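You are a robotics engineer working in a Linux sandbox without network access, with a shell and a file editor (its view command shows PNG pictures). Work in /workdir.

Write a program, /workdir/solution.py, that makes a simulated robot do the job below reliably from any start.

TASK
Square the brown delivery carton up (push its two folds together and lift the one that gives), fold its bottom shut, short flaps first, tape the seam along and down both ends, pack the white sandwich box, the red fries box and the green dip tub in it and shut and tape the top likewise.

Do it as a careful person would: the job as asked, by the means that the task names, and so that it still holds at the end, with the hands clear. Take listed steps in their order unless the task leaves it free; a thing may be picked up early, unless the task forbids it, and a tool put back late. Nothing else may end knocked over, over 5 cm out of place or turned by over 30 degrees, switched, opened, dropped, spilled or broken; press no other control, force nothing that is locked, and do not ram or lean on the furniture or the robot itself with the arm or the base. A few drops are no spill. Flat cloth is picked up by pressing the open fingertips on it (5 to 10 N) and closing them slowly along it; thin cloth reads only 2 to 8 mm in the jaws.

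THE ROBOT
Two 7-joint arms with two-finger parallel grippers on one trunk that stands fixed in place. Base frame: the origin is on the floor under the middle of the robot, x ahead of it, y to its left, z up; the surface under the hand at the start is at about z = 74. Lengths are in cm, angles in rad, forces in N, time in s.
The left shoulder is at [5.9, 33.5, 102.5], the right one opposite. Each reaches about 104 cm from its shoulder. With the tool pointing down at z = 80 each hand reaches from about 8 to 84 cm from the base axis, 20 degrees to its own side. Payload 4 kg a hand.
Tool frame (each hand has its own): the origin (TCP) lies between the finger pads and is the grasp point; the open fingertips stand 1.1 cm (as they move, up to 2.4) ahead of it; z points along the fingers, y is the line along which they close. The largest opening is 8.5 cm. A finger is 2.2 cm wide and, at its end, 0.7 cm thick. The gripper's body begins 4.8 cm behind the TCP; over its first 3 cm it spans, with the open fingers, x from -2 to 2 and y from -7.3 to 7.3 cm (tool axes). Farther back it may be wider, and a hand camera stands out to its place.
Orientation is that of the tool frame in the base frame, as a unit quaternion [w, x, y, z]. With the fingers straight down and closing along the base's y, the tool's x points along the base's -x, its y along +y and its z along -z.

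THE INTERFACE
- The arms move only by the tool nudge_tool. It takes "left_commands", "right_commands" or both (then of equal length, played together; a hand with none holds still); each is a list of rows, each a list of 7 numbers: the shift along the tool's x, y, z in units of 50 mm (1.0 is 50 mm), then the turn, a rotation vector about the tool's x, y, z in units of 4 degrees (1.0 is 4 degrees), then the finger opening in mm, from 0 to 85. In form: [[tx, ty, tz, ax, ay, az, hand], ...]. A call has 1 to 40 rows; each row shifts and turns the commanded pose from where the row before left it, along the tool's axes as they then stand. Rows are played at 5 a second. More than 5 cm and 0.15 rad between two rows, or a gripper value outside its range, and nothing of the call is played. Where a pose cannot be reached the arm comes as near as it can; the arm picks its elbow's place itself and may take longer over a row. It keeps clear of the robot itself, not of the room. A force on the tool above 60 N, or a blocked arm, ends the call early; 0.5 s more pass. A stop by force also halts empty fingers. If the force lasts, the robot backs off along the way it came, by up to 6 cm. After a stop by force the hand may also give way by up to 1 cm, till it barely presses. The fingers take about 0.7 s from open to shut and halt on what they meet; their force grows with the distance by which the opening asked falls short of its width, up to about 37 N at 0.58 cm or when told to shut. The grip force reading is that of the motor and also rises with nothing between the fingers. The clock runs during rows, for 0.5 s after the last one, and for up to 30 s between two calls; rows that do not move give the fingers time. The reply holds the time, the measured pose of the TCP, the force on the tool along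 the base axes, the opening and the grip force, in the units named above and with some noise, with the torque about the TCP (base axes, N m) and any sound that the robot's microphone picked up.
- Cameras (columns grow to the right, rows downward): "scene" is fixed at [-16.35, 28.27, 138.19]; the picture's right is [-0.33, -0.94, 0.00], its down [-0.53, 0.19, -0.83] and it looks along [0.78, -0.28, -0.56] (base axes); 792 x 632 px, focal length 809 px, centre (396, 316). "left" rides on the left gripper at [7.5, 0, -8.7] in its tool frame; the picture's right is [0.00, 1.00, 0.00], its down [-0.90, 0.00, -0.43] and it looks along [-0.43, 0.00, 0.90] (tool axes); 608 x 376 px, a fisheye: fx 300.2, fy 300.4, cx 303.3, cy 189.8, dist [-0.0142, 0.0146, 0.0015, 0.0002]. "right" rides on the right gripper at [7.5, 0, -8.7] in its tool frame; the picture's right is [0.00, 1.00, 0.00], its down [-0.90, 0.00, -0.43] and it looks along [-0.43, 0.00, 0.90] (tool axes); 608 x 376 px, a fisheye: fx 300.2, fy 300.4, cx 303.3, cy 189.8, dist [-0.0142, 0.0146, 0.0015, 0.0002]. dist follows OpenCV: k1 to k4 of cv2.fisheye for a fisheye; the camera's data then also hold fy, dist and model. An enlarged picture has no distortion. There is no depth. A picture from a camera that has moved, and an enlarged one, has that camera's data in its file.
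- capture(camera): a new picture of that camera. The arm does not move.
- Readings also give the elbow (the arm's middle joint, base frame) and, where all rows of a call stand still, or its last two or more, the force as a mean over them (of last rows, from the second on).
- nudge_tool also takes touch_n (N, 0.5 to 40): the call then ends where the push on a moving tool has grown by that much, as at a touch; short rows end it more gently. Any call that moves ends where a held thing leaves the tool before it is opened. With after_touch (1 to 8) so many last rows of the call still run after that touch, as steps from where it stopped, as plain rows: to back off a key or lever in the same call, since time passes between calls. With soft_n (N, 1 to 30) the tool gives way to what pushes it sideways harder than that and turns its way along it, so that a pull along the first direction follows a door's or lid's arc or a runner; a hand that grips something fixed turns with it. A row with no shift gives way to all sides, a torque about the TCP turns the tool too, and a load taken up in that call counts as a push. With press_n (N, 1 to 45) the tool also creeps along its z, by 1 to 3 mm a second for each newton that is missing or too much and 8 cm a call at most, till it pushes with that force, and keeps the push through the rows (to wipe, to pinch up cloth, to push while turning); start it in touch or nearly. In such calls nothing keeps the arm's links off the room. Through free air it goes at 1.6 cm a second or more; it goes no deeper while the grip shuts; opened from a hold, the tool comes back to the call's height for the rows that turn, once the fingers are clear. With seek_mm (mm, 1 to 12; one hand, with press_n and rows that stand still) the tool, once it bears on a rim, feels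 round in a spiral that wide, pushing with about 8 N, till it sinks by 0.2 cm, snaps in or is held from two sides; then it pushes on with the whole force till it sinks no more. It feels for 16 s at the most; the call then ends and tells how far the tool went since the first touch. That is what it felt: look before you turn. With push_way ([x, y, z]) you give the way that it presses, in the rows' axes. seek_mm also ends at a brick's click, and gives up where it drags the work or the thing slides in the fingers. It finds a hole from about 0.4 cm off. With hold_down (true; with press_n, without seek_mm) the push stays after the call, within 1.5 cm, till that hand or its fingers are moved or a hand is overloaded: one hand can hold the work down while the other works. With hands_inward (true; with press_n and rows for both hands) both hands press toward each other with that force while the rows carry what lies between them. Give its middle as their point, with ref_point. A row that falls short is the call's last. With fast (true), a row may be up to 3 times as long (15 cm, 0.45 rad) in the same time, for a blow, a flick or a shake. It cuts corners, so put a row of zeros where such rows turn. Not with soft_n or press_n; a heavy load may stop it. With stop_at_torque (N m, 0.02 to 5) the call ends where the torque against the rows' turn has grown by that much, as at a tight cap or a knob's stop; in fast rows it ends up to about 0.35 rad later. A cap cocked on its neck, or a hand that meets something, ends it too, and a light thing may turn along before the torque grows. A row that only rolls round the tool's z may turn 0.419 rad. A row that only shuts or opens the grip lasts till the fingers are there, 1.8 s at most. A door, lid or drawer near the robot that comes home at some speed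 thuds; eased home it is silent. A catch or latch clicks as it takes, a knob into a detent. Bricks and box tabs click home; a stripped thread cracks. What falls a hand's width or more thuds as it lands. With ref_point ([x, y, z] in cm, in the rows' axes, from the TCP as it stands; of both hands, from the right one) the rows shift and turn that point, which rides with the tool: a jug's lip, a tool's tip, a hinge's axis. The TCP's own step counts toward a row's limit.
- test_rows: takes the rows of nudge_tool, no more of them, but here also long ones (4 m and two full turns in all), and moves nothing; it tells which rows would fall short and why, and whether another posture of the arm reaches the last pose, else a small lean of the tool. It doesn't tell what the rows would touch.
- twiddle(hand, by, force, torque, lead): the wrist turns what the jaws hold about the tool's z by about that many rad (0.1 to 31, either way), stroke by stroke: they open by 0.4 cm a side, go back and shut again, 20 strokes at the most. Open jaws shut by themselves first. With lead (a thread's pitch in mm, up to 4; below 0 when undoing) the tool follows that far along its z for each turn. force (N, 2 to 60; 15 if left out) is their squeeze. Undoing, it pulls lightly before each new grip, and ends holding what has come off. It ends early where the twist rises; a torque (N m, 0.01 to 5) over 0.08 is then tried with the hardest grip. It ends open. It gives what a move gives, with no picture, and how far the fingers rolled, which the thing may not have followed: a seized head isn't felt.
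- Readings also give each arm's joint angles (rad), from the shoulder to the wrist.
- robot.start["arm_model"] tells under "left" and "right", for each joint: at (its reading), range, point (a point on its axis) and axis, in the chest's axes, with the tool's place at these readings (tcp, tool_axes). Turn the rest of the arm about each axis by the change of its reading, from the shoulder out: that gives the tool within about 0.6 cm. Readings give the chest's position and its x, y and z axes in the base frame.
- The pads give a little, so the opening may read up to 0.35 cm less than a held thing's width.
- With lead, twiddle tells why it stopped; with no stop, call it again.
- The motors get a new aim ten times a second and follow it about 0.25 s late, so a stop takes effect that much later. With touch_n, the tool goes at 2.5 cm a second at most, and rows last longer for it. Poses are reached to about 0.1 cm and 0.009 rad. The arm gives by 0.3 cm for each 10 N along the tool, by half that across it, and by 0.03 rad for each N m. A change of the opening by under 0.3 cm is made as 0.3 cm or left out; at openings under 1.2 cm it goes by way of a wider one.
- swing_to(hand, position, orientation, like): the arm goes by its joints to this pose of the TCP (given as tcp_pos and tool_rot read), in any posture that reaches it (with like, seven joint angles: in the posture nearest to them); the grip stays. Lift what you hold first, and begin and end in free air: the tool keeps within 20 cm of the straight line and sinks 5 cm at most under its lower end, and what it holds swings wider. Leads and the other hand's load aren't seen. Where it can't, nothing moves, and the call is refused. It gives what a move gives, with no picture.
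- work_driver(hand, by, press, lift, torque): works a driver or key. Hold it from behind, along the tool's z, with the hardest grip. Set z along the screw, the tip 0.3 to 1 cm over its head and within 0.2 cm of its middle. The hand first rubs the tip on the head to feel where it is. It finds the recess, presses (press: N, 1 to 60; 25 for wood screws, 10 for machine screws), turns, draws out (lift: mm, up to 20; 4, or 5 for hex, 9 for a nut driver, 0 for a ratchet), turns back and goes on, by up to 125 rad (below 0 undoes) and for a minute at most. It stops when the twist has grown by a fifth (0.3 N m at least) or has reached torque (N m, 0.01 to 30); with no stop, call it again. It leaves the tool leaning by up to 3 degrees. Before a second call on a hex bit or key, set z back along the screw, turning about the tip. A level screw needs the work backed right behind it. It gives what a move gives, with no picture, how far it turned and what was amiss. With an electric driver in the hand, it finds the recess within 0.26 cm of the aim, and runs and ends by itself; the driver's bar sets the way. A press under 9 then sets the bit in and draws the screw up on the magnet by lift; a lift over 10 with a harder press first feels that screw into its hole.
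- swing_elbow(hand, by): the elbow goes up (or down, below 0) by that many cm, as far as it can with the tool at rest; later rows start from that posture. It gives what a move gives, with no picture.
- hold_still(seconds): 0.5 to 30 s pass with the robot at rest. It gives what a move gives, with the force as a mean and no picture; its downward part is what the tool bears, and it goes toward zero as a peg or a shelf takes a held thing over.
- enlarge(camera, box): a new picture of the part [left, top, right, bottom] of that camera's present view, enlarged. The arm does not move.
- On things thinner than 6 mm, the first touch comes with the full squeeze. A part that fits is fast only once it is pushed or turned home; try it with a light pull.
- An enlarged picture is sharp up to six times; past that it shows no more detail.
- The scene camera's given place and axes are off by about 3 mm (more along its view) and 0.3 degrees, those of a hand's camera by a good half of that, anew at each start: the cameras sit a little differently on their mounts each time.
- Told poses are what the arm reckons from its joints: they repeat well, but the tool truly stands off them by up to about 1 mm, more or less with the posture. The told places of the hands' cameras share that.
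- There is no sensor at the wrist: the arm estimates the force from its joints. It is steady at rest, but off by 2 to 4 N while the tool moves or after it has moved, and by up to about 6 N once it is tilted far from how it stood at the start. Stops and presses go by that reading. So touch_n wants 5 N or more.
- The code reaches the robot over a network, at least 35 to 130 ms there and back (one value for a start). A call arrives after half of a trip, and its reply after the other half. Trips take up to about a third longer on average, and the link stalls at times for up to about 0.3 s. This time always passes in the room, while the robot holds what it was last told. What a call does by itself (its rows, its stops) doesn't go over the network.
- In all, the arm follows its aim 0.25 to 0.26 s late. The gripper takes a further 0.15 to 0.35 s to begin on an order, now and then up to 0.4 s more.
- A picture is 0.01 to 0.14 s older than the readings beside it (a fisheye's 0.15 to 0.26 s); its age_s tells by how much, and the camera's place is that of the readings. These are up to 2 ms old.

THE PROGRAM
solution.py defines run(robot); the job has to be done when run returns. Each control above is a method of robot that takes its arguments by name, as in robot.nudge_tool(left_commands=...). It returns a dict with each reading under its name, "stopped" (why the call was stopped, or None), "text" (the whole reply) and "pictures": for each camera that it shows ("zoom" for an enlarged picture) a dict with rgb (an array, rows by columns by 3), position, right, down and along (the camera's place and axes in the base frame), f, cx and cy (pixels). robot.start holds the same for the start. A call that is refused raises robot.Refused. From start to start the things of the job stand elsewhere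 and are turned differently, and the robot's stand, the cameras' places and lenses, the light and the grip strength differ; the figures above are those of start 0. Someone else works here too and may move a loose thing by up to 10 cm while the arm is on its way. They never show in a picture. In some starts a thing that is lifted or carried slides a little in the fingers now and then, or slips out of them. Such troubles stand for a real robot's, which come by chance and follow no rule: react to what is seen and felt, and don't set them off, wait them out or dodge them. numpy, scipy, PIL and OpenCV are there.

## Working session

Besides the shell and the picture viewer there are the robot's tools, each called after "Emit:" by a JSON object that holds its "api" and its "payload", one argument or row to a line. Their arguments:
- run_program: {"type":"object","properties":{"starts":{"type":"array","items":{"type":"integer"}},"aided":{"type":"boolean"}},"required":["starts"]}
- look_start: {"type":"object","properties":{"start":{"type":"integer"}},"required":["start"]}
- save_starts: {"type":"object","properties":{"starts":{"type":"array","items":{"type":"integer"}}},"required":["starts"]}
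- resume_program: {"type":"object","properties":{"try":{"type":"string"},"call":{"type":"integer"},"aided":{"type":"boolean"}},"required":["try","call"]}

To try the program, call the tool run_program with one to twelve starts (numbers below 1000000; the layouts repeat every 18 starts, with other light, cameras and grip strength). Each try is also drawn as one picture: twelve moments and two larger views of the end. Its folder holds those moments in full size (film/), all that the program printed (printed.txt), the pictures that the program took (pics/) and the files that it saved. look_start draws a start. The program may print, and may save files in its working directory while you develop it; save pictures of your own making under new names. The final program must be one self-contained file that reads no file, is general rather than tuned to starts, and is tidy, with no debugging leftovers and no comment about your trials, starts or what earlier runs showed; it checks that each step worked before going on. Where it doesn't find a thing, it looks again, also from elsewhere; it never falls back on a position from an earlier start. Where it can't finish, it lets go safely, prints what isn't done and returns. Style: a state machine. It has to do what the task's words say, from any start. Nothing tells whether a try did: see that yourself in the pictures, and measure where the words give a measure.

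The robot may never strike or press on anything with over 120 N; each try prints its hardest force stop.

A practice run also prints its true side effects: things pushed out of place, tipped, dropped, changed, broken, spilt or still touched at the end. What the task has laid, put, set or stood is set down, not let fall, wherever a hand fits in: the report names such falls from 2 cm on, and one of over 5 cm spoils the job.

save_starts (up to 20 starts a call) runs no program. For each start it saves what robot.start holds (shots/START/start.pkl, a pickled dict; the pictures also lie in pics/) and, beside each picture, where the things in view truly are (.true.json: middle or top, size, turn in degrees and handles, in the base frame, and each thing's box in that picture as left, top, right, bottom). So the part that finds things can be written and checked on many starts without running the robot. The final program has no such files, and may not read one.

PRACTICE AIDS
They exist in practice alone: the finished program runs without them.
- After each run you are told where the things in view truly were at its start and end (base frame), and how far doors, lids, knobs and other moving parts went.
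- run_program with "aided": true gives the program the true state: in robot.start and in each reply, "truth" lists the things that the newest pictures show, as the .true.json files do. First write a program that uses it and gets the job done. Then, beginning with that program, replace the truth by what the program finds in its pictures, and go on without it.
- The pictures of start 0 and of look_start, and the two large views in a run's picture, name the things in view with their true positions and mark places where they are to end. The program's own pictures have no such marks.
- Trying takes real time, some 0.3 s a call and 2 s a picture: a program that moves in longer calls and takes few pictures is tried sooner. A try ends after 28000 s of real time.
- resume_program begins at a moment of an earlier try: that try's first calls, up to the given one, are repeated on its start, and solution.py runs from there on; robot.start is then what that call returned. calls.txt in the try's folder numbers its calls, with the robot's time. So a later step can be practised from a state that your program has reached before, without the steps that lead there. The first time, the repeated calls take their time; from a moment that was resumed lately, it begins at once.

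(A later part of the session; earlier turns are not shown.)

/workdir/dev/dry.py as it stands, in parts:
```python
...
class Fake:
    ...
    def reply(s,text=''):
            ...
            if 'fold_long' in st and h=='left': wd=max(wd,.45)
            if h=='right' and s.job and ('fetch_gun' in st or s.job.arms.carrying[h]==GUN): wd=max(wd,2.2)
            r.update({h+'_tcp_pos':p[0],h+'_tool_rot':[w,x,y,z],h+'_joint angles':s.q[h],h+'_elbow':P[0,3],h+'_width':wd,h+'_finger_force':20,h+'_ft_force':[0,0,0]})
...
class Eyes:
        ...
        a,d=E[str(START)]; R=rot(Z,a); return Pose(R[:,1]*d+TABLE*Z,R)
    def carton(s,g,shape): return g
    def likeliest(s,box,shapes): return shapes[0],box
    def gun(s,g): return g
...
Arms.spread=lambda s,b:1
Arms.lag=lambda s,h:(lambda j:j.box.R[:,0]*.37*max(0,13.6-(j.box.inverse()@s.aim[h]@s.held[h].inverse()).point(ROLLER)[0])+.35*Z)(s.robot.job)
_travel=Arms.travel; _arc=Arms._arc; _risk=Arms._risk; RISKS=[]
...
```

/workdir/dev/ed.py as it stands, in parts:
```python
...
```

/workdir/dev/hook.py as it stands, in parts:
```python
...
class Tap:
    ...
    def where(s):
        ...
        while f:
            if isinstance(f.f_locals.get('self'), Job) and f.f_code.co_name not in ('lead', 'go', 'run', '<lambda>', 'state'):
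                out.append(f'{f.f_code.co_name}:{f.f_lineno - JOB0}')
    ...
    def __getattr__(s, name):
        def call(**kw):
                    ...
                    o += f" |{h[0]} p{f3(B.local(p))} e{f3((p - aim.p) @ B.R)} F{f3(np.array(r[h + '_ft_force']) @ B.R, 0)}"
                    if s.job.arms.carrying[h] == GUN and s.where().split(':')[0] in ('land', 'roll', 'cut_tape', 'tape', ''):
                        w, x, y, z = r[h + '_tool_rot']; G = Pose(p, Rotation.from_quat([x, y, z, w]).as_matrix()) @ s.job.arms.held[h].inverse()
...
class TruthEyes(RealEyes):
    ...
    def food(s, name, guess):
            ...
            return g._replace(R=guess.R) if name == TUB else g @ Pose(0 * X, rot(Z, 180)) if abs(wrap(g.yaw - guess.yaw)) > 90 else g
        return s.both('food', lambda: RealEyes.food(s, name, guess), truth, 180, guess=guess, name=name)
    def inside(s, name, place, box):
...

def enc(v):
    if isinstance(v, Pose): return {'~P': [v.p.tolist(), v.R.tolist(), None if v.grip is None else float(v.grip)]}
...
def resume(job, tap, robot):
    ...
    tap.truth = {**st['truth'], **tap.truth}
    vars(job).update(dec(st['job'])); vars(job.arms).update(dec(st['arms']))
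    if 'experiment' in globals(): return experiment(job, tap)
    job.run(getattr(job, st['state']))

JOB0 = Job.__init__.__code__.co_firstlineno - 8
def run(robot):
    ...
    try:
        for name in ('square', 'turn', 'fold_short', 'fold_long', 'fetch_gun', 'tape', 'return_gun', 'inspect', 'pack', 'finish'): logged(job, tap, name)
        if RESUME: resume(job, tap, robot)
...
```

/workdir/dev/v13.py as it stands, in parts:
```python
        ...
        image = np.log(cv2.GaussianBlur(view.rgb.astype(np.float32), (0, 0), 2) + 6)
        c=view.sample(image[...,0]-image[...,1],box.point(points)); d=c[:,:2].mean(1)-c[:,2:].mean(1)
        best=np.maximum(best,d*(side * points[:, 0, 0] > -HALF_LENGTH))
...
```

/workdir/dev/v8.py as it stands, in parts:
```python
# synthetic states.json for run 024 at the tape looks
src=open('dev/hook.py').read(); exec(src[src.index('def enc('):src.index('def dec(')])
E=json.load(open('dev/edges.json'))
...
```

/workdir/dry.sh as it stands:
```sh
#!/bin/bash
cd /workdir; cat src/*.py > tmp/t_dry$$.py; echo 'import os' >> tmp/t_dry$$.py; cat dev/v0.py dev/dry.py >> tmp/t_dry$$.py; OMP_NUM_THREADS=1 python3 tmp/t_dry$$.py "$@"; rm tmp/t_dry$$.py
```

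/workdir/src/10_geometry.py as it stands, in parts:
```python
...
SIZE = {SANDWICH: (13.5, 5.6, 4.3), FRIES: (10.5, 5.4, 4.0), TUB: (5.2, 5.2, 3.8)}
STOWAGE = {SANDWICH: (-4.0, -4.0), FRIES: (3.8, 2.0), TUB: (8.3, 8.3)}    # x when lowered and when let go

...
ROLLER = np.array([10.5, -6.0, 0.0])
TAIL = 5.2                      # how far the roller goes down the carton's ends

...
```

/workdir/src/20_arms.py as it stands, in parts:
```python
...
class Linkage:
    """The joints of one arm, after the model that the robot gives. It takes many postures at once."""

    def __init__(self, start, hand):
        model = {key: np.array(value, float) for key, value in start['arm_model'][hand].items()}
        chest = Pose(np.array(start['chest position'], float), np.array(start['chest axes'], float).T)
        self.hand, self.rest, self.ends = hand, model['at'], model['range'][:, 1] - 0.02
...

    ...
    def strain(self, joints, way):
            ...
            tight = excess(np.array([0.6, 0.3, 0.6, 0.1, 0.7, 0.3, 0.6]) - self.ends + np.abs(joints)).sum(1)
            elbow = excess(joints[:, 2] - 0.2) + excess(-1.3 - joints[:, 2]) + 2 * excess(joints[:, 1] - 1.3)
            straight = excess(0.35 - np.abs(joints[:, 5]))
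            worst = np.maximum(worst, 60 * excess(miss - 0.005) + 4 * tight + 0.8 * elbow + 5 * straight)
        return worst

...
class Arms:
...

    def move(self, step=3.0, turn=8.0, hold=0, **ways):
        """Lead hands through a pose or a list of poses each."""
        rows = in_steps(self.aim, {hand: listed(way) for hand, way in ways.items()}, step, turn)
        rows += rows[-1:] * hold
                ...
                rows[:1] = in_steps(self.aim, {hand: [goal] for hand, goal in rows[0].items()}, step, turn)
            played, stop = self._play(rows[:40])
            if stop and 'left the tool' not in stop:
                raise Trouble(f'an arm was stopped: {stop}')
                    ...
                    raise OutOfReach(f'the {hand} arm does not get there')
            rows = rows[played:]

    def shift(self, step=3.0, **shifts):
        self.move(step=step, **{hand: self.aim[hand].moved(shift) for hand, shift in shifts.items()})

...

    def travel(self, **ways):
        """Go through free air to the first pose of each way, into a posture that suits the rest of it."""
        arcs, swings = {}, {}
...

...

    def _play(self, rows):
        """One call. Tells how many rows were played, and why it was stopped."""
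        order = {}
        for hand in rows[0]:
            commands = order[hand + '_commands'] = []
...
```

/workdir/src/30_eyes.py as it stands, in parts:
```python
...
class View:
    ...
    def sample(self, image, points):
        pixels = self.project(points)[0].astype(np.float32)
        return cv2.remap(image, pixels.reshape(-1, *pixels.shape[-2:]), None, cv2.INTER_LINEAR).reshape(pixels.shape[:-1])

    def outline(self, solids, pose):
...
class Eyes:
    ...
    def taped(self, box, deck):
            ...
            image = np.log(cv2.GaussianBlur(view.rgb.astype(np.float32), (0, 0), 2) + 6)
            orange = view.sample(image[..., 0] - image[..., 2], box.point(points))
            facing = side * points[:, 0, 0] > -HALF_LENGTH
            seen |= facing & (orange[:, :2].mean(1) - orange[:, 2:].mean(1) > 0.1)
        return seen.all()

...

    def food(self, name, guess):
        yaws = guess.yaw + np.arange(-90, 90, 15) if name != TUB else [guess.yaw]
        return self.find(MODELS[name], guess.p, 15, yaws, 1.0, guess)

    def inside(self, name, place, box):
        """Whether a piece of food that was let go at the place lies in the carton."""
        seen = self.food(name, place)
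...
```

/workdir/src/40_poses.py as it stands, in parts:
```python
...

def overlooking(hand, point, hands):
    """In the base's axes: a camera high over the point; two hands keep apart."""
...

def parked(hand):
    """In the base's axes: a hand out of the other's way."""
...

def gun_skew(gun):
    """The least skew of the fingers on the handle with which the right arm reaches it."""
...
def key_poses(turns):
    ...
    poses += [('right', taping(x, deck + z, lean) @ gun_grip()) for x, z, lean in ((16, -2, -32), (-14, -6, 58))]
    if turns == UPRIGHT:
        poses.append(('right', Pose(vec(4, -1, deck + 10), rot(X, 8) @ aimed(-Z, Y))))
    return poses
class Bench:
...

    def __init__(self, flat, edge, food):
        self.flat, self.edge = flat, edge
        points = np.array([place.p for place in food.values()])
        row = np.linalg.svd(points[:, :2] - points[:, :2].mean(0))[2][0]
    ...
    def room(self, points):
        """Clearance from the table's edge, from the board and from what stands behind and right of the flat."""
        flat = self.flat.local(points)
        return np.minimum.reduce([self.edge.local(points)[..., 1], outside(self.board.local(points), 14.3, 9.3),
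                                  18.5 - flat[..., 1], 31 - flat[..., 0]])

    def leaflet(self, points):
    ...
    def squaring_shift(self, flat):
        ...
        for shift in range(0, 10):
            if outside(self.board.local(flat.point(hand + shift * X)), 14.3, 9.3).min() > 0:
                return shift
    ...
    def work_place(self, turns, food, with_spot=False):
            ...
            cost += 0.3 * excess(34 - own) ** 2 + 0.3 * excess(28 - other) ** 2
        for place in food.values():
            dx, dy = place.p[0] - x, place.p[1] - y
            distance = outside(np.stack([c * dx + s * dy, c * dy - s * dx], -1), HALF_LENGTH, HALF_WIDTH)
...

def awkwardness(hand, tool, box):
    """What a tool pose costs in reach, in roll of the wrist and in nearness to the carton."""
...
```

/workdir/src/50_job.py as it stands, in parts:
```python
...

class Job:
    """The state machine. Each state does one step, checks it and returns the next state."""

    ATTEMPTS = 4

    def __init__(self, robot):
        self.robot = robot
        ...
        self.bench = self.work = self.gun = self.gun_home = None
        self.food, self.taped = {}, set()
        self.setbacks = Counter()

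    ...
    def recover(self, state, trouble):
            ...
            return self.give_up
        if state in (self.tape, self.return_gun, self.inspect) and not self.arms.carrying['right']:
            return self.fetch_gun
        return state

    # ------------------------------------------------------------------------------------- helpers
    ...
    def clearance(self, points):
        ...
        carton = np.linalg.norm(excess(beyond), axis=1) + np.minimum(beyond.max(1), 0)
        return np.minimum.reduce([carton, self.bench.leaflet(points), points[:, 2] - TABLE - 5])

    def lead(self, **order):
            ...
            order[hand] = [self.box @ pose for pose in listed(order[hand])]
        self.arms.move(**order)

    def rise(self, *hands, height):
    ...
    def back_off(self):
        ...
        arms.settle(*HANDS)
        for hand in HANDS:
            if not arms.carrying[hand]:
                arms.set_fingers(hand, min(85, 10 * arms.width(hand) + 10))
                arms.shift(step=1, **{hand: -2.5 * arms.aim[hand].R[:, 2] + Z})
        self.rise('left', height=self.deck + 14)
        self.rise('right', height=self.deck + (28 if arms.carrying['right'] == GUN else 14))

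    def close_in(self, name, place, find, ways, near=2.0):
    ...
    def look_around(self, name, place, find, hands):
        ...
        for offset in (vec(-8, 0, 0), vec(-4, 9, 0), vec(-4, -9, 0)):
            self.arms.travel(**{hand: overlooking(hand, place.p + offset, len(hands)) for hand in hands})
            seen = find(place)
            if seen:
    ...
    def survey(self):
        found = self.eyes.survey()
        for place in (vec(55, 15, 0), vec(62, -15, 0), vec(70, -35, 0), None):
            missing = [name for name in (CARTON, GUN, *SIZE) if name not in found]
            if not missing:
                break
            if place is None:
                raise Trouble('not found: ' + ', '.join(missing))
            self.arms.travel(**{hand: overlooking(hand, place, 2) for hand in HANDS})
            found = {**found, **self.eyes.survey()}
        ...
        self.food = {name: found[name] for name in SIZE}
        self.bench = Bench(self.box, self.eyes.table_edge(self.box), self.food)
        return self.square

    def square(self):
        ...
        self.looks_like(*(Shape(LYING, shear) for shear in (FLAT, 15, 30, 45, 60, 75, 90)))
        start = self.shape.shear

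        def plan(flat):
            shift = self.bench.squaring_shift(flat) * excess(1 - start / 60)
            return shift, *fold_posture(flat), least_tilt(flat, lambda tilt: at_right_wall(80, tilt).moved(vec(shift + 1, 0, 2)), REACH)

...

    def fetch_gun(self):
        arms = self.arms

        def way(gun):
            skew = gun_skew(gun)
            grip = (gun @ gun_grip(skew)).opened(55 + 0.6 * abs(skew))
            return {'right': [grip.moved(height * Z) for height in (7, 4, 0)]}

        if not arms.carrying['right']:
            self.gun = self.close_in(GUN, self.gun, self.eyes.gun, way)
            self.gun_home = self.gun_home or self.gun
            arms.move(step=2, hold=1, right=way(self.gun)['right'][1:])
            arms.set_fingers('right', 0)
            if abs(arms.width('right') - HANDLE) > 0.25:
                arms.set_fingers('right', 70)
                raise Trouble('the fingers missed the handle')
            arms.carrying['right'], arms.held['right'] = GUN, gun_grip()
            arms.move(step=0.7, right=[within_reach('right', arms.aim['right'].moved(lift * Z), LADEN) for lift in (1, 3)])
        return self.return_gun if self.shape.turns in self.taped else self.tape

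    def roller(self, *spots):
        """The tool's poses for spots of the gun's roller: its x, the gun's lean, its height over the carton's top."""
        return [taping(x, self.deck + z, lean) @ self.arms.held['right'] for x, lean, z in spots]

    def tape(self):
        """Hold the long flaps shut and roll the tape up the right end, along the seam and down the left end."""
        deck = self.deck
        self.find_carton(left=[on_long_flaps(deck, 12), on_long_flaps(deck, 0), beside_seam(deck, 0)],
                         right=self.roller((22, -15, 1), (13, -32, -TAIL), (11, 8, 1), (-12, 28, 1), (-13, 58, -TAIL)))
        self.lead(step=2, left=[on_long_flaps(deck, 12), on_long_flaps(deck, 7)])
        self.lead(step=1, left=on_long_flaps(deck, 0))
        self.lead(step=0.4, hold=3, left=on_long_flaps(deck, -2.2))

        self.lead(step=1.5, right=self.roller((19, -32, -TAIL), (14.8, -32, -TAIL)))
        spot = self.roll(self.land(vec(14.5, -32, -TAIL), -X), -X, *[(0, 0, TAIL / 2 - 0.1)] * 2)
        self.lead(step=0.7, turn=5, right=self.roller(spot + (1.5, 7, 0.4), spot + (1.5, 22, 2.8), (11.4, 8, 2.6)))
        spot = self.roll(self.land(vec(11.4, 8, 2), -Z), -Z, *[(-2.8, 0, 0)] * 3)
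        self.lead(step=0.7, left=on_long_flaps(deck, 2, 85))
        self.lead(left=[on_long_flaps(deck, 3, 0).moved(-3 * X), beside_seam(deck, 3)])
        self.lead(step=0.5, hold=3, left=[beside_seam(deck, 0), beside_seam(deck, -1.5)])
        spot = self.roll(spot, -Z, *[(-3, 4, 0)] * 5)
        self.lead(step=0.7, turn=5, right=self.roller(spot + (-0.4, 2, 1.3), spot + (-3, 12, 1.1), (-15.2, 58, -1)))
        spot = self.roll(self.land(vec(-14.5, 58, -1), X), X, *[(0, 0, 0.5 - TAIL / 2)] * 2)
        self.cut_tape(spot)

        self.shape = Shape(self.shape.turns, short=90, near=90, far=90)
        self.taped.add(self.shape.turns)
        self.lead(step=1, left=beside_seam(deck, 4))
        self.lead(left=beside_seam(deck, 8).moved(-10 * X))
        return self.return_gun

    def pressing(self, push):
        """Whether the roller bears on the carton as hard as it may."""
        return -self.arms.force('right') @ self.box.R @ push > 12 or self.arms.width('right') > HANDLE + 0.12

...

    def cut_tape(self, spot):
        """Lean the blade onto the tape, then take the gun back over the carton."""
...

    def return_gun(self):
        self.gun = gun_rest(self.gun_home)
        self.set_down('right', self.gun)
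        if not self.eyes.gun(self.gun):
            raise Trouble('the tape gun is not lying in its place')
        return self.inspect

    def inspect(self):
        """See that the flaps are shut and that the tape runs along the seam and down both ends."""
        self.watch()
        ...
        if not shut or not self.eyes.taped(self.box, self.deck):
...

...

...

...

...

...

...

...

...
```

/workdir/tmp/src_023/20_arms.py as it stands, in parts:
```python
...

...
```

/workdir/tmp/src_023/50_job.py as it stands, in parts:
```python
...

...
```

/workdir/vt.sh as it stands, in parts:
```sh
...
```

View /workdir/tmp/m.png

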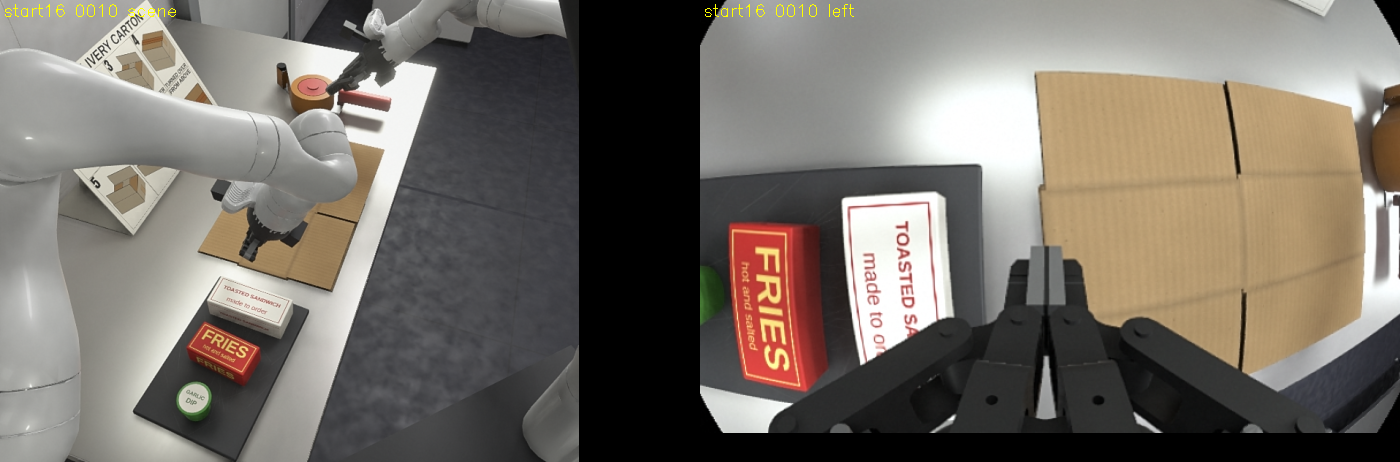

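```bash
cd /workdir
cp -r src tmp/src_028 && cat > tmp/e1.py <<'E'
import sys; sys.path.insert(0,'dev')
from ed import *
edit('src/10_geometry.py',
("STOWAGE = {SANDWICH: (-4.0, -4.0), FRIES: (3.8, 2.0), TUB: (8.3, 8.3)}    # x when lowered and when let go",
 "# Berths in the carton, best first: x when lowered and when let go. The fries box shoves the sandwich box aside.\nSTOWAGE = {SANDWICH: [(-4.2, -4.2)], FRIES: [(4.2, -0.3), (-4.2, -4.2)], TUB: [(6.8, 6.8)]}"),
("TAIL = 5.2 ","TAIL = 4.6 "))

edit('src/20_arms.py',
("""            elbow = excess(joints[:, 2] - 0.2) + excess(-1.3 - joints[:, 2]) + 2 * excess(joints[:, 1] - 1.3)
""","""            elbow = excess(joints[:, 2] - self.ELBOW_IN[self.hand]) + excess(-1.3 - joints[:, 2]) + 2 * excess(joints[:, 1] - 1.3)
"""),
("0.8 * elbow + 5 * straight","1.5 * elbow + 5 * straight"),
("""It takes many postures at once.\"\"\"

""","""It takes many postures at once.\"\"\"

    ELBOW_IN = {'left': -0.7, 'right': 0.4}     # the left elbow leaves room for the arm with the tape gun

"""),
("""    def move(self, step=3.0, turn=8.0, hold=0, **ways):
        \"\"\"Lead hands through a pose or a list of poses each.\"\"\"
""","""    def move(self, step=3.0, turn=8.0, hold=0, touch=None, **ways):
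        \"\"\"Lead hands through a pose or a list of poses each. Tells whether a touch of the given force ended it.\"\"\"
"""),
("""            played, stop = self._play(rows[:40])
""","""            played, stop = self._play(rows[:40], **({'touch_n': touch} if touch else {}))
            if stop and 'as was asked' in stop:
                return True
"""),
("""            rows = rows[played:]

""","""            rows = rows[played:]
        return False

"""),
("""    def _play(self, rows):
        \"\"\"One call. Tells how many rows were played, and why it was stopped.\"\"\"
        order = {}
""","""    def _play(self, rows, **order):
        \"\"\"One call. Tells how many rows were played, and why it was stopped.\"\"\"
"""),
("""    def travel(self, **ways):
""","""    def grasp(self, hand, width, squeeze):
        \"\"\"Shut the fingers on a thing of about that width, by some mm more than it lets them. Tells if it is there.\"\"\"
        for _ in range(5):
            self.set_fingers(hand, max(0, 10 * width - squeeze))
            width = self.width(hand)
            if 10 * width - self.aim[hand].grip > squeeze / 2:
                return True
        return False

    def travel(self, **ways):
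"""))

between('src/30_eyes.py',"            orange = view.sample(image[..., 0] - image[..., 2]","        return seen.all()",
"""            colours = view.sample(image, box.point(points))
            excess_red = colours[..., :1] - colours[..., 1:]
            contrast = excess_red[:, :2].mean(1) - excess_red[:, 2:].mean(1)
            seen |= (side * points[:, 0, 0] > -HALF_LENGTH) & (contrast > (0.04, 0.1)).any(1)
""")
edit('src/30_eyes.py',
("""        return cv2.remap(image, pixels.reshape(-1, *pixels.shape[-2:]), None, cv2.INTER_LINEAR).reshape(pixels.shape[:-1])
""","""        values = cv2.remap(image, pixels.reshape(-1, *pixels.shape[-2:]), None, cv2.INTER_LINEAR)
        return values.reshape(pixels.shape[:-1] + image.shape[2:])
"""))
between('src/30_eyes.py',"    def food(self, name, guess):",None,
"""    def food(self, name, guess):
        if name != TUB:
            return self.find(MODELS[name], guess.p, 15, guess.yaw + np.arange(-90, 90, 15), 1.0, guess)
        seen = self.find(MODELS[TUB], guess.p, 15, [0], 1.0, guess)
        return seen and seen._replace(R=guess.R)
""")
E
python3 tmp/e1.py; sed -i 's/c=view.sample(image\[...,0\]-image\[...,1\]/c=view.sample(np.ascontiguousarray(image[...,0]-image[...,1])/' dev/v13.py; ./vt.sh v13 runs/*/look*taped.pkl | grep False
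```

```text
024_start10/look_0178 False [ 0 19 20 18 18 18 15 12 20 19]
024_start10/look_0411 False [18 19 15  0  0  0  0  0 20 20]
024_start12/look_0180 False [ 0  0 18 18 19 20 21 15 18 17]
024_start12/look_0413 False [ 0  1 18 18 18 20 20 19 18 17]
024_start5/look_0382 False [ 0  0 19 19 19 18 17 15 19 19]
```

```bash
cd /workdir && cat > tmp/e2.py <<'E'
import sys; sys.path.insert(0,'dev')
from ed import *
P='src/40_poses.py'; J='src/50_job.py'
between(P,"def overlooking(","def parked(",'''def overlooking(hand, point):
    """In the base's axes: a camera high over the point."""
    return within_reach(hand, Pose(vec(point[0] - 6, point[1], TABLE + 36), rot(Y, -30) @ aimed(-Z, X), 85))


''')
edit(P,('''def gun_skew(gun):''','''def upending(lying, upright):
    """The tool's way from the lying gun to the upright one. The nose swings out to the right and stays low."""
    half = lying.toward(upright, 0.5)._replace(R=upright.R @ rot(Z, -90))
    way = [a.toward(b, share) for a, b in ((lying, half), (half, upright)) for share in (0.25, 0.5, 0.75, 1)][:-1]
    lowest = [(pose @ gun_grip().inverse()).point([ROLLER, 0 * X])[:, 2].min() for pose in way]
    return [lying, *(within_reach('right', pose.moved((TABLE + 7 - z) * Z), LADEN) for pose, z in zip(way, lowest)), upright]


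def gun_skew(gun):'''),
('''    def __init__(self, flat, edge, food):
        self.flat, self.edge = flat, edge
''','''    def __init__(self, flat, edge, gun, food):
        self.flat, self.edge, self.gun = flat, edge, gun
'''),
('''        """Clearance from the table's edge, from the board and from what stands behind and right of the flat."""
        flat = self.flat.local(points)
        return np.minimum.reduce([self.edge.local(points)[..., 1], outside(self.board.local(points), 14.3, 9.3),
                                  18.5 - flat[..., 1], 31 - flat[..., 0]])
''','''        """Clearance from the table's edge, from the board, from the leaflet and from the hand on the gun."""
        return np.minimum.reduce([self.edge.local(points)[..., 1], self.off_board(points), 18.5 - self.flat.local(points)[..., 1],
                                  outside(self.gun.local(points) - GUN_GRIP, 25, 14)])

    def off_board(self, points):
        return outside(self.board.local(points), 14.3, 9.3)
'''),
("if outside(self.board.local(flat.point(hand + shift * X)), 14.3, 9.3).min() > 0:","if self.off_board(flat.point(hand + shift * X)).min() > 0:"),
('''        for place in food.values():
            dx, dy''','''        deck = MIDDLE[turns] + 5.3
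        left, right = (at(pose.wrist) - SHOULDER['left'] for pose in (beside_seam(deck, 0), taping(-14, deck - 5, 58) @ gun_grip()))
        cost += 0.15 * excess(12 - np.cross(right, left)[:, 2] / np.hypot(*left.T[:2])) ** 2
        for place in food.values():
            dx, dy'''),
('''def awkwardness(''','''def crowded(flat, food):
    """Whether food stands where the left hand's knuckle goes as the flat is squared."""
    knuckle = flat.point(vec(-19.5, -2.5, 0))
    return any(outside(place.local(knuckle), SIZE[name][0] / 2, SIZE[name][1] / 2) < 2 for name, place in food.items())


def berths(name, held, packed):
    """In the carton's axes: where a piece of food is lowered and let go, beside the others or else on top."""
    axes = rot(Z, 0 if name == TUB else 90)
    knuckles = (Pose(0 * X, axes) @ held).point([vec(0, y, z) for y in (-7.1, 7.1) for z in (-4, -9)])[:, 0]

    def berth(x, y=0.0):
        return Pose(vec(np.clip(x, -11.5 - knuckles.min(), 11.5 - knuckles.max()), y, FLOOR), axes)

    for lowered, final in STOWAGE[name]:
        under = [place for other, place in packed.items()
                 if abs(place.p[0] - berth(lowered).p[0]) < np.abs(place.R[0]) @ SIZE[other] / 2 + 3.0]
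        if not under:
            return berth(lowered), berth(final)
    return [berth(under[0].p[0], np.clip(under[0].p[1], -1, 1))] * 2


def awkwardness('''))

edit(J,
("""        self.food, self.taped = {}, set()
""","""        self.food, self.packed = {}, {}     # places outside the carton and in it
        self.rolled, self.taped = False, set()
"""),
("""        if state in (self.tape, self.return_gun, self.inspect) and not self.arms.carrying['right']:
            return self.fetch_gun
        return state
""","""        if state in (self.fetch_gun, self.retrieve_gun, self.tape, self.return_gun):
            return self.return_gun if self.arms.carrying['right'] else self.fetch_gun
        if state == self.inspect:
            return self.inspect if self.rolled else self.fetch_gun
        return self.locate_food if isinstance(trouble, Slip) else state
"""),
("""        return np.minimum.reduce([carton, self.bench.leaflet(points), points[:, 2] - TABLE - 5])
""","""        return np.minimum.reduce([carton, self.bench.leaflet(points), points[:, 2] - TABLE - 5, TABLE + 78 - points[:, 2]])
"""),
("        self.arms.move(**order)\n","        return self.arms.move(**order)\n"),
("""        for hand in HANDS:
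            if not arms.carrying[hand]:
                arms.set_fingers(hand, min(85, 10 * arms.width(hand) + 10))
                arms.shift(step=1, **{hand: -2.5 * arms.aim[hand].R[:, 2] + Z})
        self.rise('left', height=self.deck + 14)
        self.rise('right', height=self.deck + (28 if arms.carrying['right'] == GUN else 14))
""","""        if self.gun_upright():
            self.rise('right', height=self.deck + 23)
            self.lead(right=self.roller((20, 0, 5)))
        for hand in HANDS:
            if not arms.carrying[hand]:
                arms.set_fingers(hand, min(85, 10 * arms.width(hand) + 10))
                arms.shift(step=1, **{hand: -2.5 * arms.aim[hand].R[:, 2] + Z})
        self.rise(*(hand for hand in HANDS if arms.carrying[hand] != GUN), height=self.deck + 14)
"""),
("""            self.arms.travel(**{hand: overlooking(hand, place.p + offset, len(hands)) for hand in hands})
""","""            self.arms.travel(**{hand: overlooking(hand, place.p + offset - 16 * SIDE[hand] * (len(hands) - 1) * Y) for hand in hands})
"""),
("""        for place in (vec(55, 15, 0), vec(62, -15, 0), vec(70, -35, 0), None):
""","""        for places in ([(55, 22), (72, -40)], [(62, 10), (60, -52)], [(45, 34), (62, -18)], None):
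"""),
("            if place is None:\n","            if places is None:\n"),
("{hand: overlooking(hand, place, 2) for hand in HANDS}","{hand: overlooking(hand, place) for hand, place in zip(HANDS, places)}"),
("self.eyes.table_edge(self.box), self.food)\n        return self.square\n",'''self.eyes.table_edge(self.box), self.gun, self.food)
        return self.square

    def make_room(self):
        """Slide the flat to the right, for the left hand to fit in between it and the food."""
        tip = at_fold(-1, -10, 2.5, 12)
        self.find_carton(left=[tip.moved(8 * Z), tip])
        before = self.box
        self.lead(step=1.5, left=tip)
        self.lead(step=0.2, touch=7, left=tip.moved(-2.4 * Z))
        self.arms.shift(step=0.5, left=3.5 * before.R[:, 0])
        self.find_carton(near=5, left=tip.moved(vec(2, 0, 8)))
        if before.local(self.box.p)[0] < 1:
            raise Trouble('the flat does not slide')
        return self.square
'''),
("""        start = self.shape.shear

""","""        start = self.shape.shear
        if crowded(self.box, self.food):
            return self.make_room

"""))

between(J,"    def fetch_gun(self):","    def roller(self",'''    def fetch_gun(self):
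        arms = self.arms

        def way(gun):
            skew = gun_skew(gun)
            grip = (gun @ gun_grip(skew)).opened(55 + 0.6 * abs(skew))
            upright = [self.box @ taping(x, self.deck + z, lean) @ gun_grip() for x, lean, z in self.COURSE]
            lifted = within_reach('right', grip.moved(3 * Z), LADEN)
            return {'right': [grip.moved(height * Z) for height in (7, 4, 0)] + upending(lifted, upright[0]) + upright}

        self.gun = self.close_in(GUN, self.gun, self.eyes.gun, way)
        self.gun_home = self.gun_home or self.gun
        arms.move(step=2, hold=1, right=way(self.gun)['right'][1:3])
        arms.set_fingers('right', 0)
        if abs(arms.width('right') - HANDLE) > 0.25:
            arms.set_fingers('right', 70)
            raise Trouble('the fingers missed the handle')
        arms.carrying['right'], arms.held['right'] = GUN, gun_grip()
        arms.move(step=0.7, right=[within_reach('right', arms.aim['right'].moved(lift * Z), LADEN) for lift in (1, 3)])
        return self.return_gun if self.rolled else self.tape

    def retrieve_gun(self):
        pass

    def gun_upright(self):
        return self.arms.carrying['right'] == GUN and (self.arms.aim['right'] @ self.arms.held['right'].inverse()).R[2, 2] < 0.5

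''')
between(J,"    def tape(self):","    def cut_tape(self",'''    def tape(self):
        """Hold the long flaps shut and roll the tape up the right end, along the seam and down the left end."""
        arms, deck = self.arms, self.deck
        arms.move(right=upending(arms.aim['right'], self.box @ self.roller(self.COURSE[0])[0]))
        self.find_carton(left=[on_long_flaps(deck, 12), on_long_flaps(deck, 0), beside_seam(deck, 0)])
        self.lead(step=2, left=[on_long_flaps(deck, 12), on_long_flaps(deck, 7)])
        self.lead(step=1, left=on_long_flaps(deck, 0))
        self.lead(step=0.4, hold=3, left=on_long_flaps(deck, -2.2))

        self.lead(step=1.5, hold=2, right=self.roller((19, -32, -TAIL), (15.5, -32, -TAIL)))
        roller = Roller(self, vec(14.5, -32, -TAIL), -X)
        roller.roll(*[(0, 0, TAIL / 2 - 0.1)] * 2)
        roller.lift((1.5, 7, 0.4), (1.5, 22, 2.8), to=(11.4, 8, 2.6))
        roller = Roller(self, vec(11.4, 8, 2), -Z)
        roller.roll(*[(-2.8, 0, 0)] * 3)
        self.lead(step=0.7, left=on_long_flaps(deck, 2, 85))
        self.lead(left=[on_long_flaps(deck, 3, 0).moved(-3 * X), beside_seam(deck, 3)])
        self.lead(step=0.5, hold=3, left=[beside_seam(deck, 0), beside_seam(deck, -1.5)])
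        roller.roll(*[(-3, 4, 0)] * 5)
        roller.lift((-0.4, 2, 1.3), (-3, 12, 1.1), to=(-15.2, 58, -1))
        roller = Roller(self, vec(-14.5, 58, -1), X)
        roller.roll(*[(0, 0, 0.5 - TAIL / 2)] * 2)
        self.cut_tape(roller.spot)

        self.shape, self.rolled = Shape(self.shape.turns, short=90, near=90, far=90), True
        self.lead(step=1, left=beside_seam(deck, 4))
        self.lead(left=beside_seam(deck, 8).moved(-10 * X))
        return self.return_gun

''')
between(J,"    def return_gun(self):","        if self.shape.turns == UPRIGHT:\n            return self.finish",'''    def return_gun(self):
        arms = self.arms
        self.gun = gun_rest(self.gun_home)
        if self.gun_upright():
            lifted = within_reach('right', (self.gun @ gun_grip()).moved(4 * Z), LADEN)
            arms.move(right=upending(lifted, self.box @ self.roller(self.COURSE[0])[0])[::-1])
        self.set_down('right', self.gun, 4)
        if not self.eyes.gun(self.gun):
            raise Trouble('the tape gun is not lying in its place')
        return self.inspect

    def inspect(self):
        """See that the flaps are shut and that the tape runs along the seam and down both ends."""
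        self.watch()
        turns = self.shape.turns
        shut = self.looks_like(Shape(turns, short=90, near=90, far=90), Shape(turns, short=77, near=38, far=38))
        self.rolled = False
        if not shut or not self.eyes.taped(self.box, self.deck):
            raise Trouble('the tape does not cover the seam and both ends')
        self.taped.add(turns)
''')
edit(J,("        if self.shape.turns == UPRIGHT:\n            return self.finish","        if turns == UPRIGHT:\n            return self.finish"),
("    ATTEMPTS = 4\n","    ATTEMPTS = 4\n    COURSE = [(23, -10, -TAIL), (13, -32, -TAIL), (11, 8, 1), (-12, 28, 1), (-13, 58, -TAIL)]     # of the roller, in short\n"),
("""class Job:
""",'''class Roller:
    """The tape gun's roller on one face of the carton. A spot is its x, the gun's lean and its height over the top."""

    def __init__(self, job, spot, push):
        self.job, self.spot, self.push = job, spot, push
        self.unloaded = job.arms.force('right')
        self.land()

    def load(self):
        return (self.unloaded - self.job.arms.force('right')) @ self.job.box.R @ self.push

    def overloaded(self):
        return self.load() > 14 or self.job.arms.width('right') > HANDLE + 0.12

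    def land(self):
        """Go on toward the card till tape is heard to come off, or the roller bears on it."""
        for _ in range(14):
            self.job.lead(step=0.5, hold=2, right=self.job.roller(self.spot))
            if self.load() > 8 or self.overloaded():
                return
            self.spot = self.spot + 0.25 * self.push
            if 'rip' in self.job.arms.heard:
                return
        raise Trouble('the roller does not meet the carton')

    def roll(self, *strokes):
        """Roll on by strokes, pressing just so hard that tape comes off in each."""
        for stroke in strokes:
            self.job.lead(step=0.6, hold=2, right=self.job.roller(self.spot, self.spot + stroke))
            self.spot = self.spot + stroke
            if self.overloaded():
                self.spot = self.spot - 0.2 * self.push
            elif 'rip' not in self.job.arms.heard:
                self.spot = self.spot + 0.25 * self.push
                self.land()

    def lift(self, *offsets, to):
        """Leave the face and go round the corner."""
        self.job.lead(step=0.7, turn=5, hold=2, right=self.job.roller(*(self.spot + offset for offset in offsets), to))


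class Job:
'''))
between(J,"    def pack(self):","    def park(self",'''    def pack(self):
        """Put the next piece of food in; the left hand passes on what the right cannot reach."""
        arms, name = self.arms, next(iter(self.food))
        if not arms.carrying['right']:
            self.put_right()
            if arms.carrying['left'] or not choose_grip('right', name, self.food[name], self.box, True):
                self.pass_on(name)
            self.park('left')
            self.pick('right', name)
        lowered, final = (berth @ arms.held['right'] for berth in berths(name, arms.held['right'], self.packed))
        self.find_carton(right=[lowered.moved(21 * Z), lowered])
        self.lead(step=1.5, right=[lowered.moved(21 * Z), lowered.moved(7 * Z)])
        if not self.lead(step=0.5, touch=8, right=lowered.moved(0.5 * Z)):
            self.lead(step=0.4, hold=2, right=[final.moved(0.5 * Z), final])
        place = arms.pose('right') @ arms.held['right'].inverse()
        if place.p[2] - TABLE + SIZE[name][2] > self.deck - 0.5:
            raise Trouble(f'the {name} does not go in')
        self.release('right')
        self.food[name] = Pose.on_table(*place.p[:2], place.yaw, place.p[2] - TABLE)
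        arms.shift(step=2, right=(TABLE + 22 - place.p[2]) * Z)
        return self.locate_food

    def locate_food(self):
        """See whether the piece of food that was held last lies in the carton, or where else."""
        name = next(iter(self.food))
        guess, find = self.food[name], lambda place: self.eyes.food(name, place)
        hand = min(HANDS, key=lambda hand: self.arms.pose(hand).gap(guess)[0])
        seen = self.food[name] = find(guess) or self.look_around(name, guess, find, [hand])
        if outside(self.box.local(seen.p), HALF_LENGTH, HALF_WIDTH) < -1.5:
            self.packed[name] = self.box.inverse() @ self.food.pop(name)
        elif self.bench.off_board(seen.p) < 0:
            self.food[name] = Pose.on_table(*seen.p[:2], seen.yaw, BOARD)
        return self.pack if self.food else self.fold_short

''')
edit(J,("""        arms.set_fingers(hand, 10 * SIZE[name][1] / abs(held.R[1, 1]) - 5)
        if arms.reading[hand + '_finger_force'] < 8:
""","""        if not arms.grasp(hand, SIZE[name][1] / abs(held.R[1, 1]), 5):
"""),
("    def set_down(self, hand, place):","    def set_down(self, hand, place, height=7):"),
("[within_reach(hand, tool.moved(7 * Z), reach), tool]})","[within_reach(hand, tool.moved(height * Z), reach), tool]})"),
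("""        arms.shift(step=2, right=(TABLE + 22 - place.p[2]) * Z)""","""        arms.move(step=2, hold=1, right=arms.aim['right'].moved((TABLE + 22 - place.p[2]) * Z))"""))

edit('dev/hook.py',
("'pack', 'finish')","'pack', 'finish', 'make_room', 'retrieve_gun', 'locate_food')"),
("    vars(job).update(dec(st['job'])); vars(job.arms).update(dec(st['arms']))\n","    vars(job).update(dec(st['job'])); vars(job.arms).update(dec(st['arms']))\n    if not hasattr(job.bench, 'gun'): job.bench.gun = job.gun_home or job.gun\n"),
("('land', 'roll', 'cut_tape', 'tape', '')","('land', 'roll', 'lift', 'cut_tape', 'tape', '')"),
("isinstance(f.f_locals.get('self'), Job) and","isinstance(f.f_locals.get('self'), (Job, Roller)) and"),
("('lead', 'go', 'run', '<lambda>', 'state')","('lead', 'go', 'run', '<lambda>', 'state', '__init__')"),
("JOB0 = Job.__init__.__code__.co_firstlineno - 8","JOB0 = Roller.__init__.__code__.co_firstlineno - 6"))
between('dev/hook.py',"        return s.both('food'","def enc(v):","""        r = s.both('food', lambda: RealEyes.food(s, name, guess), truth, 180, guess=guess, name=name)
        for n in SIZE if s.robot.truth and 'locate' in s.robot.where() else ():
            t = s.robot.truth.get(TN[n]); b = true_box(s.robot)
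            if t and TN[n] in s.robot.fresh: log('   inside', n, f3(b.local(np.array(t['centre']))), f"{wrap(t['yaw'] - b.yaw, 180):.0f}", t['tilt'])
        return r

""")
edit('dev/dry.py',
("    def carton(s,g,shape): return g\n","    def carton(s,g,shape): return g.moved(3*g.R[:,0]) if 'make_room' in stack() and s.r.job.box.local(s.r.job.arms.aim['left'].p)[0]>-10 and g.gap(s.r.job.bench.flat)[0]<1 else g\n"),
("Arms.lag=","Roller.load=lambda s:9\nArms.lag="),
("            if h=='right' and s.job and","            if 'pick' in st and wd<7: wd+=.4\n            if h=='right' and s.job and"))
E
python3 tmp/e2.py && (./dry.sh 0 1 2 3 4 5 6 7 8 > tmp/d1.txt 2>&1 & ./dry.sh 9 10 11 12 13 14 15 16 17 > tmp/d2.txt 2>&1; wait; cat tmp/d1.txt tmp/d2.txt | cut -c1-330)
```

```text
== 0 The carton is packed and taped.
  756s swings 56 172s cpu 24 watch<square l swingrisk 3.0; carry<turn l lim 0.1; fold_long l lim 0.1; fetch_gun r strain 3.1; tape r lim 0.1; cut_tape<tape r lim 0.1; set_down<return_gun r swingrisk 2.4
== 1 The carton is packed and taped.
  862s swings 59 196s cpu 28 watch<square l swingrisk 1.6; fetch_gun r strain 2.7; set_down<return_gun r swingrisk 2.7
== 2 The carton is packed and taped.
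  785s swings 55 167s cpu 26 square l lim 0.2; carry<turn l lim 0.1; fold_long l lim 0.1; fetch_gun r strain 3.1; tape r lim 0.1; cut_tape<tape r lim 0.1; set_down<return_gun r swingrisk 2.4
== 3 The carton is packed and taped.
  768s swings 54 167s cpu 23 make_room l risk 1.4; square l risk 4.5; square l lim 0.1; fold_long l lim 0.1; fetch_gun r strain 2.8; set_down<return_gun r swingrisk 2.4
== 4 The carton is packed and taped.
  763s swings 55 181s cpu 23 fold_long l lim 0.1; fetch_gun r strain 2.6; set_down<return_gun r swingrisk 2.4
== 5 The carton is packed and taped.
  749s swings 51 161s cpu 21 carry<turn l lim 0.1; fold_long l lim 0.1; fetch_gun r strain 2.6; set_down<return_gun r swingrisk 2.4
== 6 The carton is packed and taped.
  781s swings 51 163s cpu 25 fold_long l lim 0.1; fetch_gun r strain 2.8; set_down<return_gun r swingrisk 2.5
== 7 The carton is packed and taped.
  811s swings 47 164s cpu 24 square l strain 0.3; square l sing 0.1; watch<square l swingrisk 1.7; fetch_gun r strain 0.2; tape r sing 0.2; return_gun r lim 0.2; return_gun r sing 0.2; set_down<return_gun r swingrisk 2.7
== 8 The carton is packed and taped.
  749s swings 48 161s cpu 21 fold_long l lim 0.1; fetch_gun r strain 2.6; set_down<return_gun r swingrisk 2.5
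== 9 The carton is packed and taped.
  806s swings 50 170s cpu 26 watch<square l swingrisk 1.2; fetch_gun r strain 2.7; set_down<return_gun r swingrisk 2.8
== 10 The carton is packed and taped.
  751s swings 49 161s cpu 23 fold_long l lim 0.1; fetch_gun r strain 2.6; set_down<return_gun r swingrisk 2.4
== 11 The carton is packed and taped.
  739s swings 49 154s cpu 23 fold_long l lim 0.1; fetch_gun r strain 3.1; tape r lim 0.1; cut_tape<tape r lim 0.1; set_down<return_gun r swingrisk 2.3; set_down<return_gun r risk 54.8
== 12 The carton is packed and taped.
  775s swings 46 160s cpu 22 square l strain 0.9; square l sing 0.2; watch<square l swingrisk 2.5; fold_long l lim 0.1; fetch_gun r strain 0.9; return_gun r lim 0.2; return_gun r sing 0.2; set_down<return_gun r risk 54.8; set_down<return_gun r swingrisk 5.1
== 13 The carton is packed and taped.
  787s swings 62 205s cpu 22 fetch_gun r strain 2.6; set_down<return_gun r swingrisk 2.4
== 14 The carton is packed and taped.
  818s swings 48 178s cpu 24 square l lim 0.2; square l sing 0.1; watch<square l swingrisk 2.1; fetch_gun r strain 0.9; return_gun r lim 0.2; return_gun r sing 0.1; set_down<return_gun r swingrisk 3.1
== 15 The carton is packed and taped.
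  799s swings 48 160s cpu 24 watch<square l swingrisk 1.6; return_gun r sing 0.2; set_down<return_gun r swingrisk 2.8
== 16 The carton is packed and taped.
  763s swings 48 163s cpu 23 fetch_gun r strain 2.6; set_down<return_gun r swingrisk 2.4
== 17 The carton is packed and taped.
  748s swings 50 160s cpu 22 fetch_gun r strain 3.1; tape r lim 0.1; cut_tape<tape r lim 0.1; set_down<return_gun r swingrisk 2.4
```

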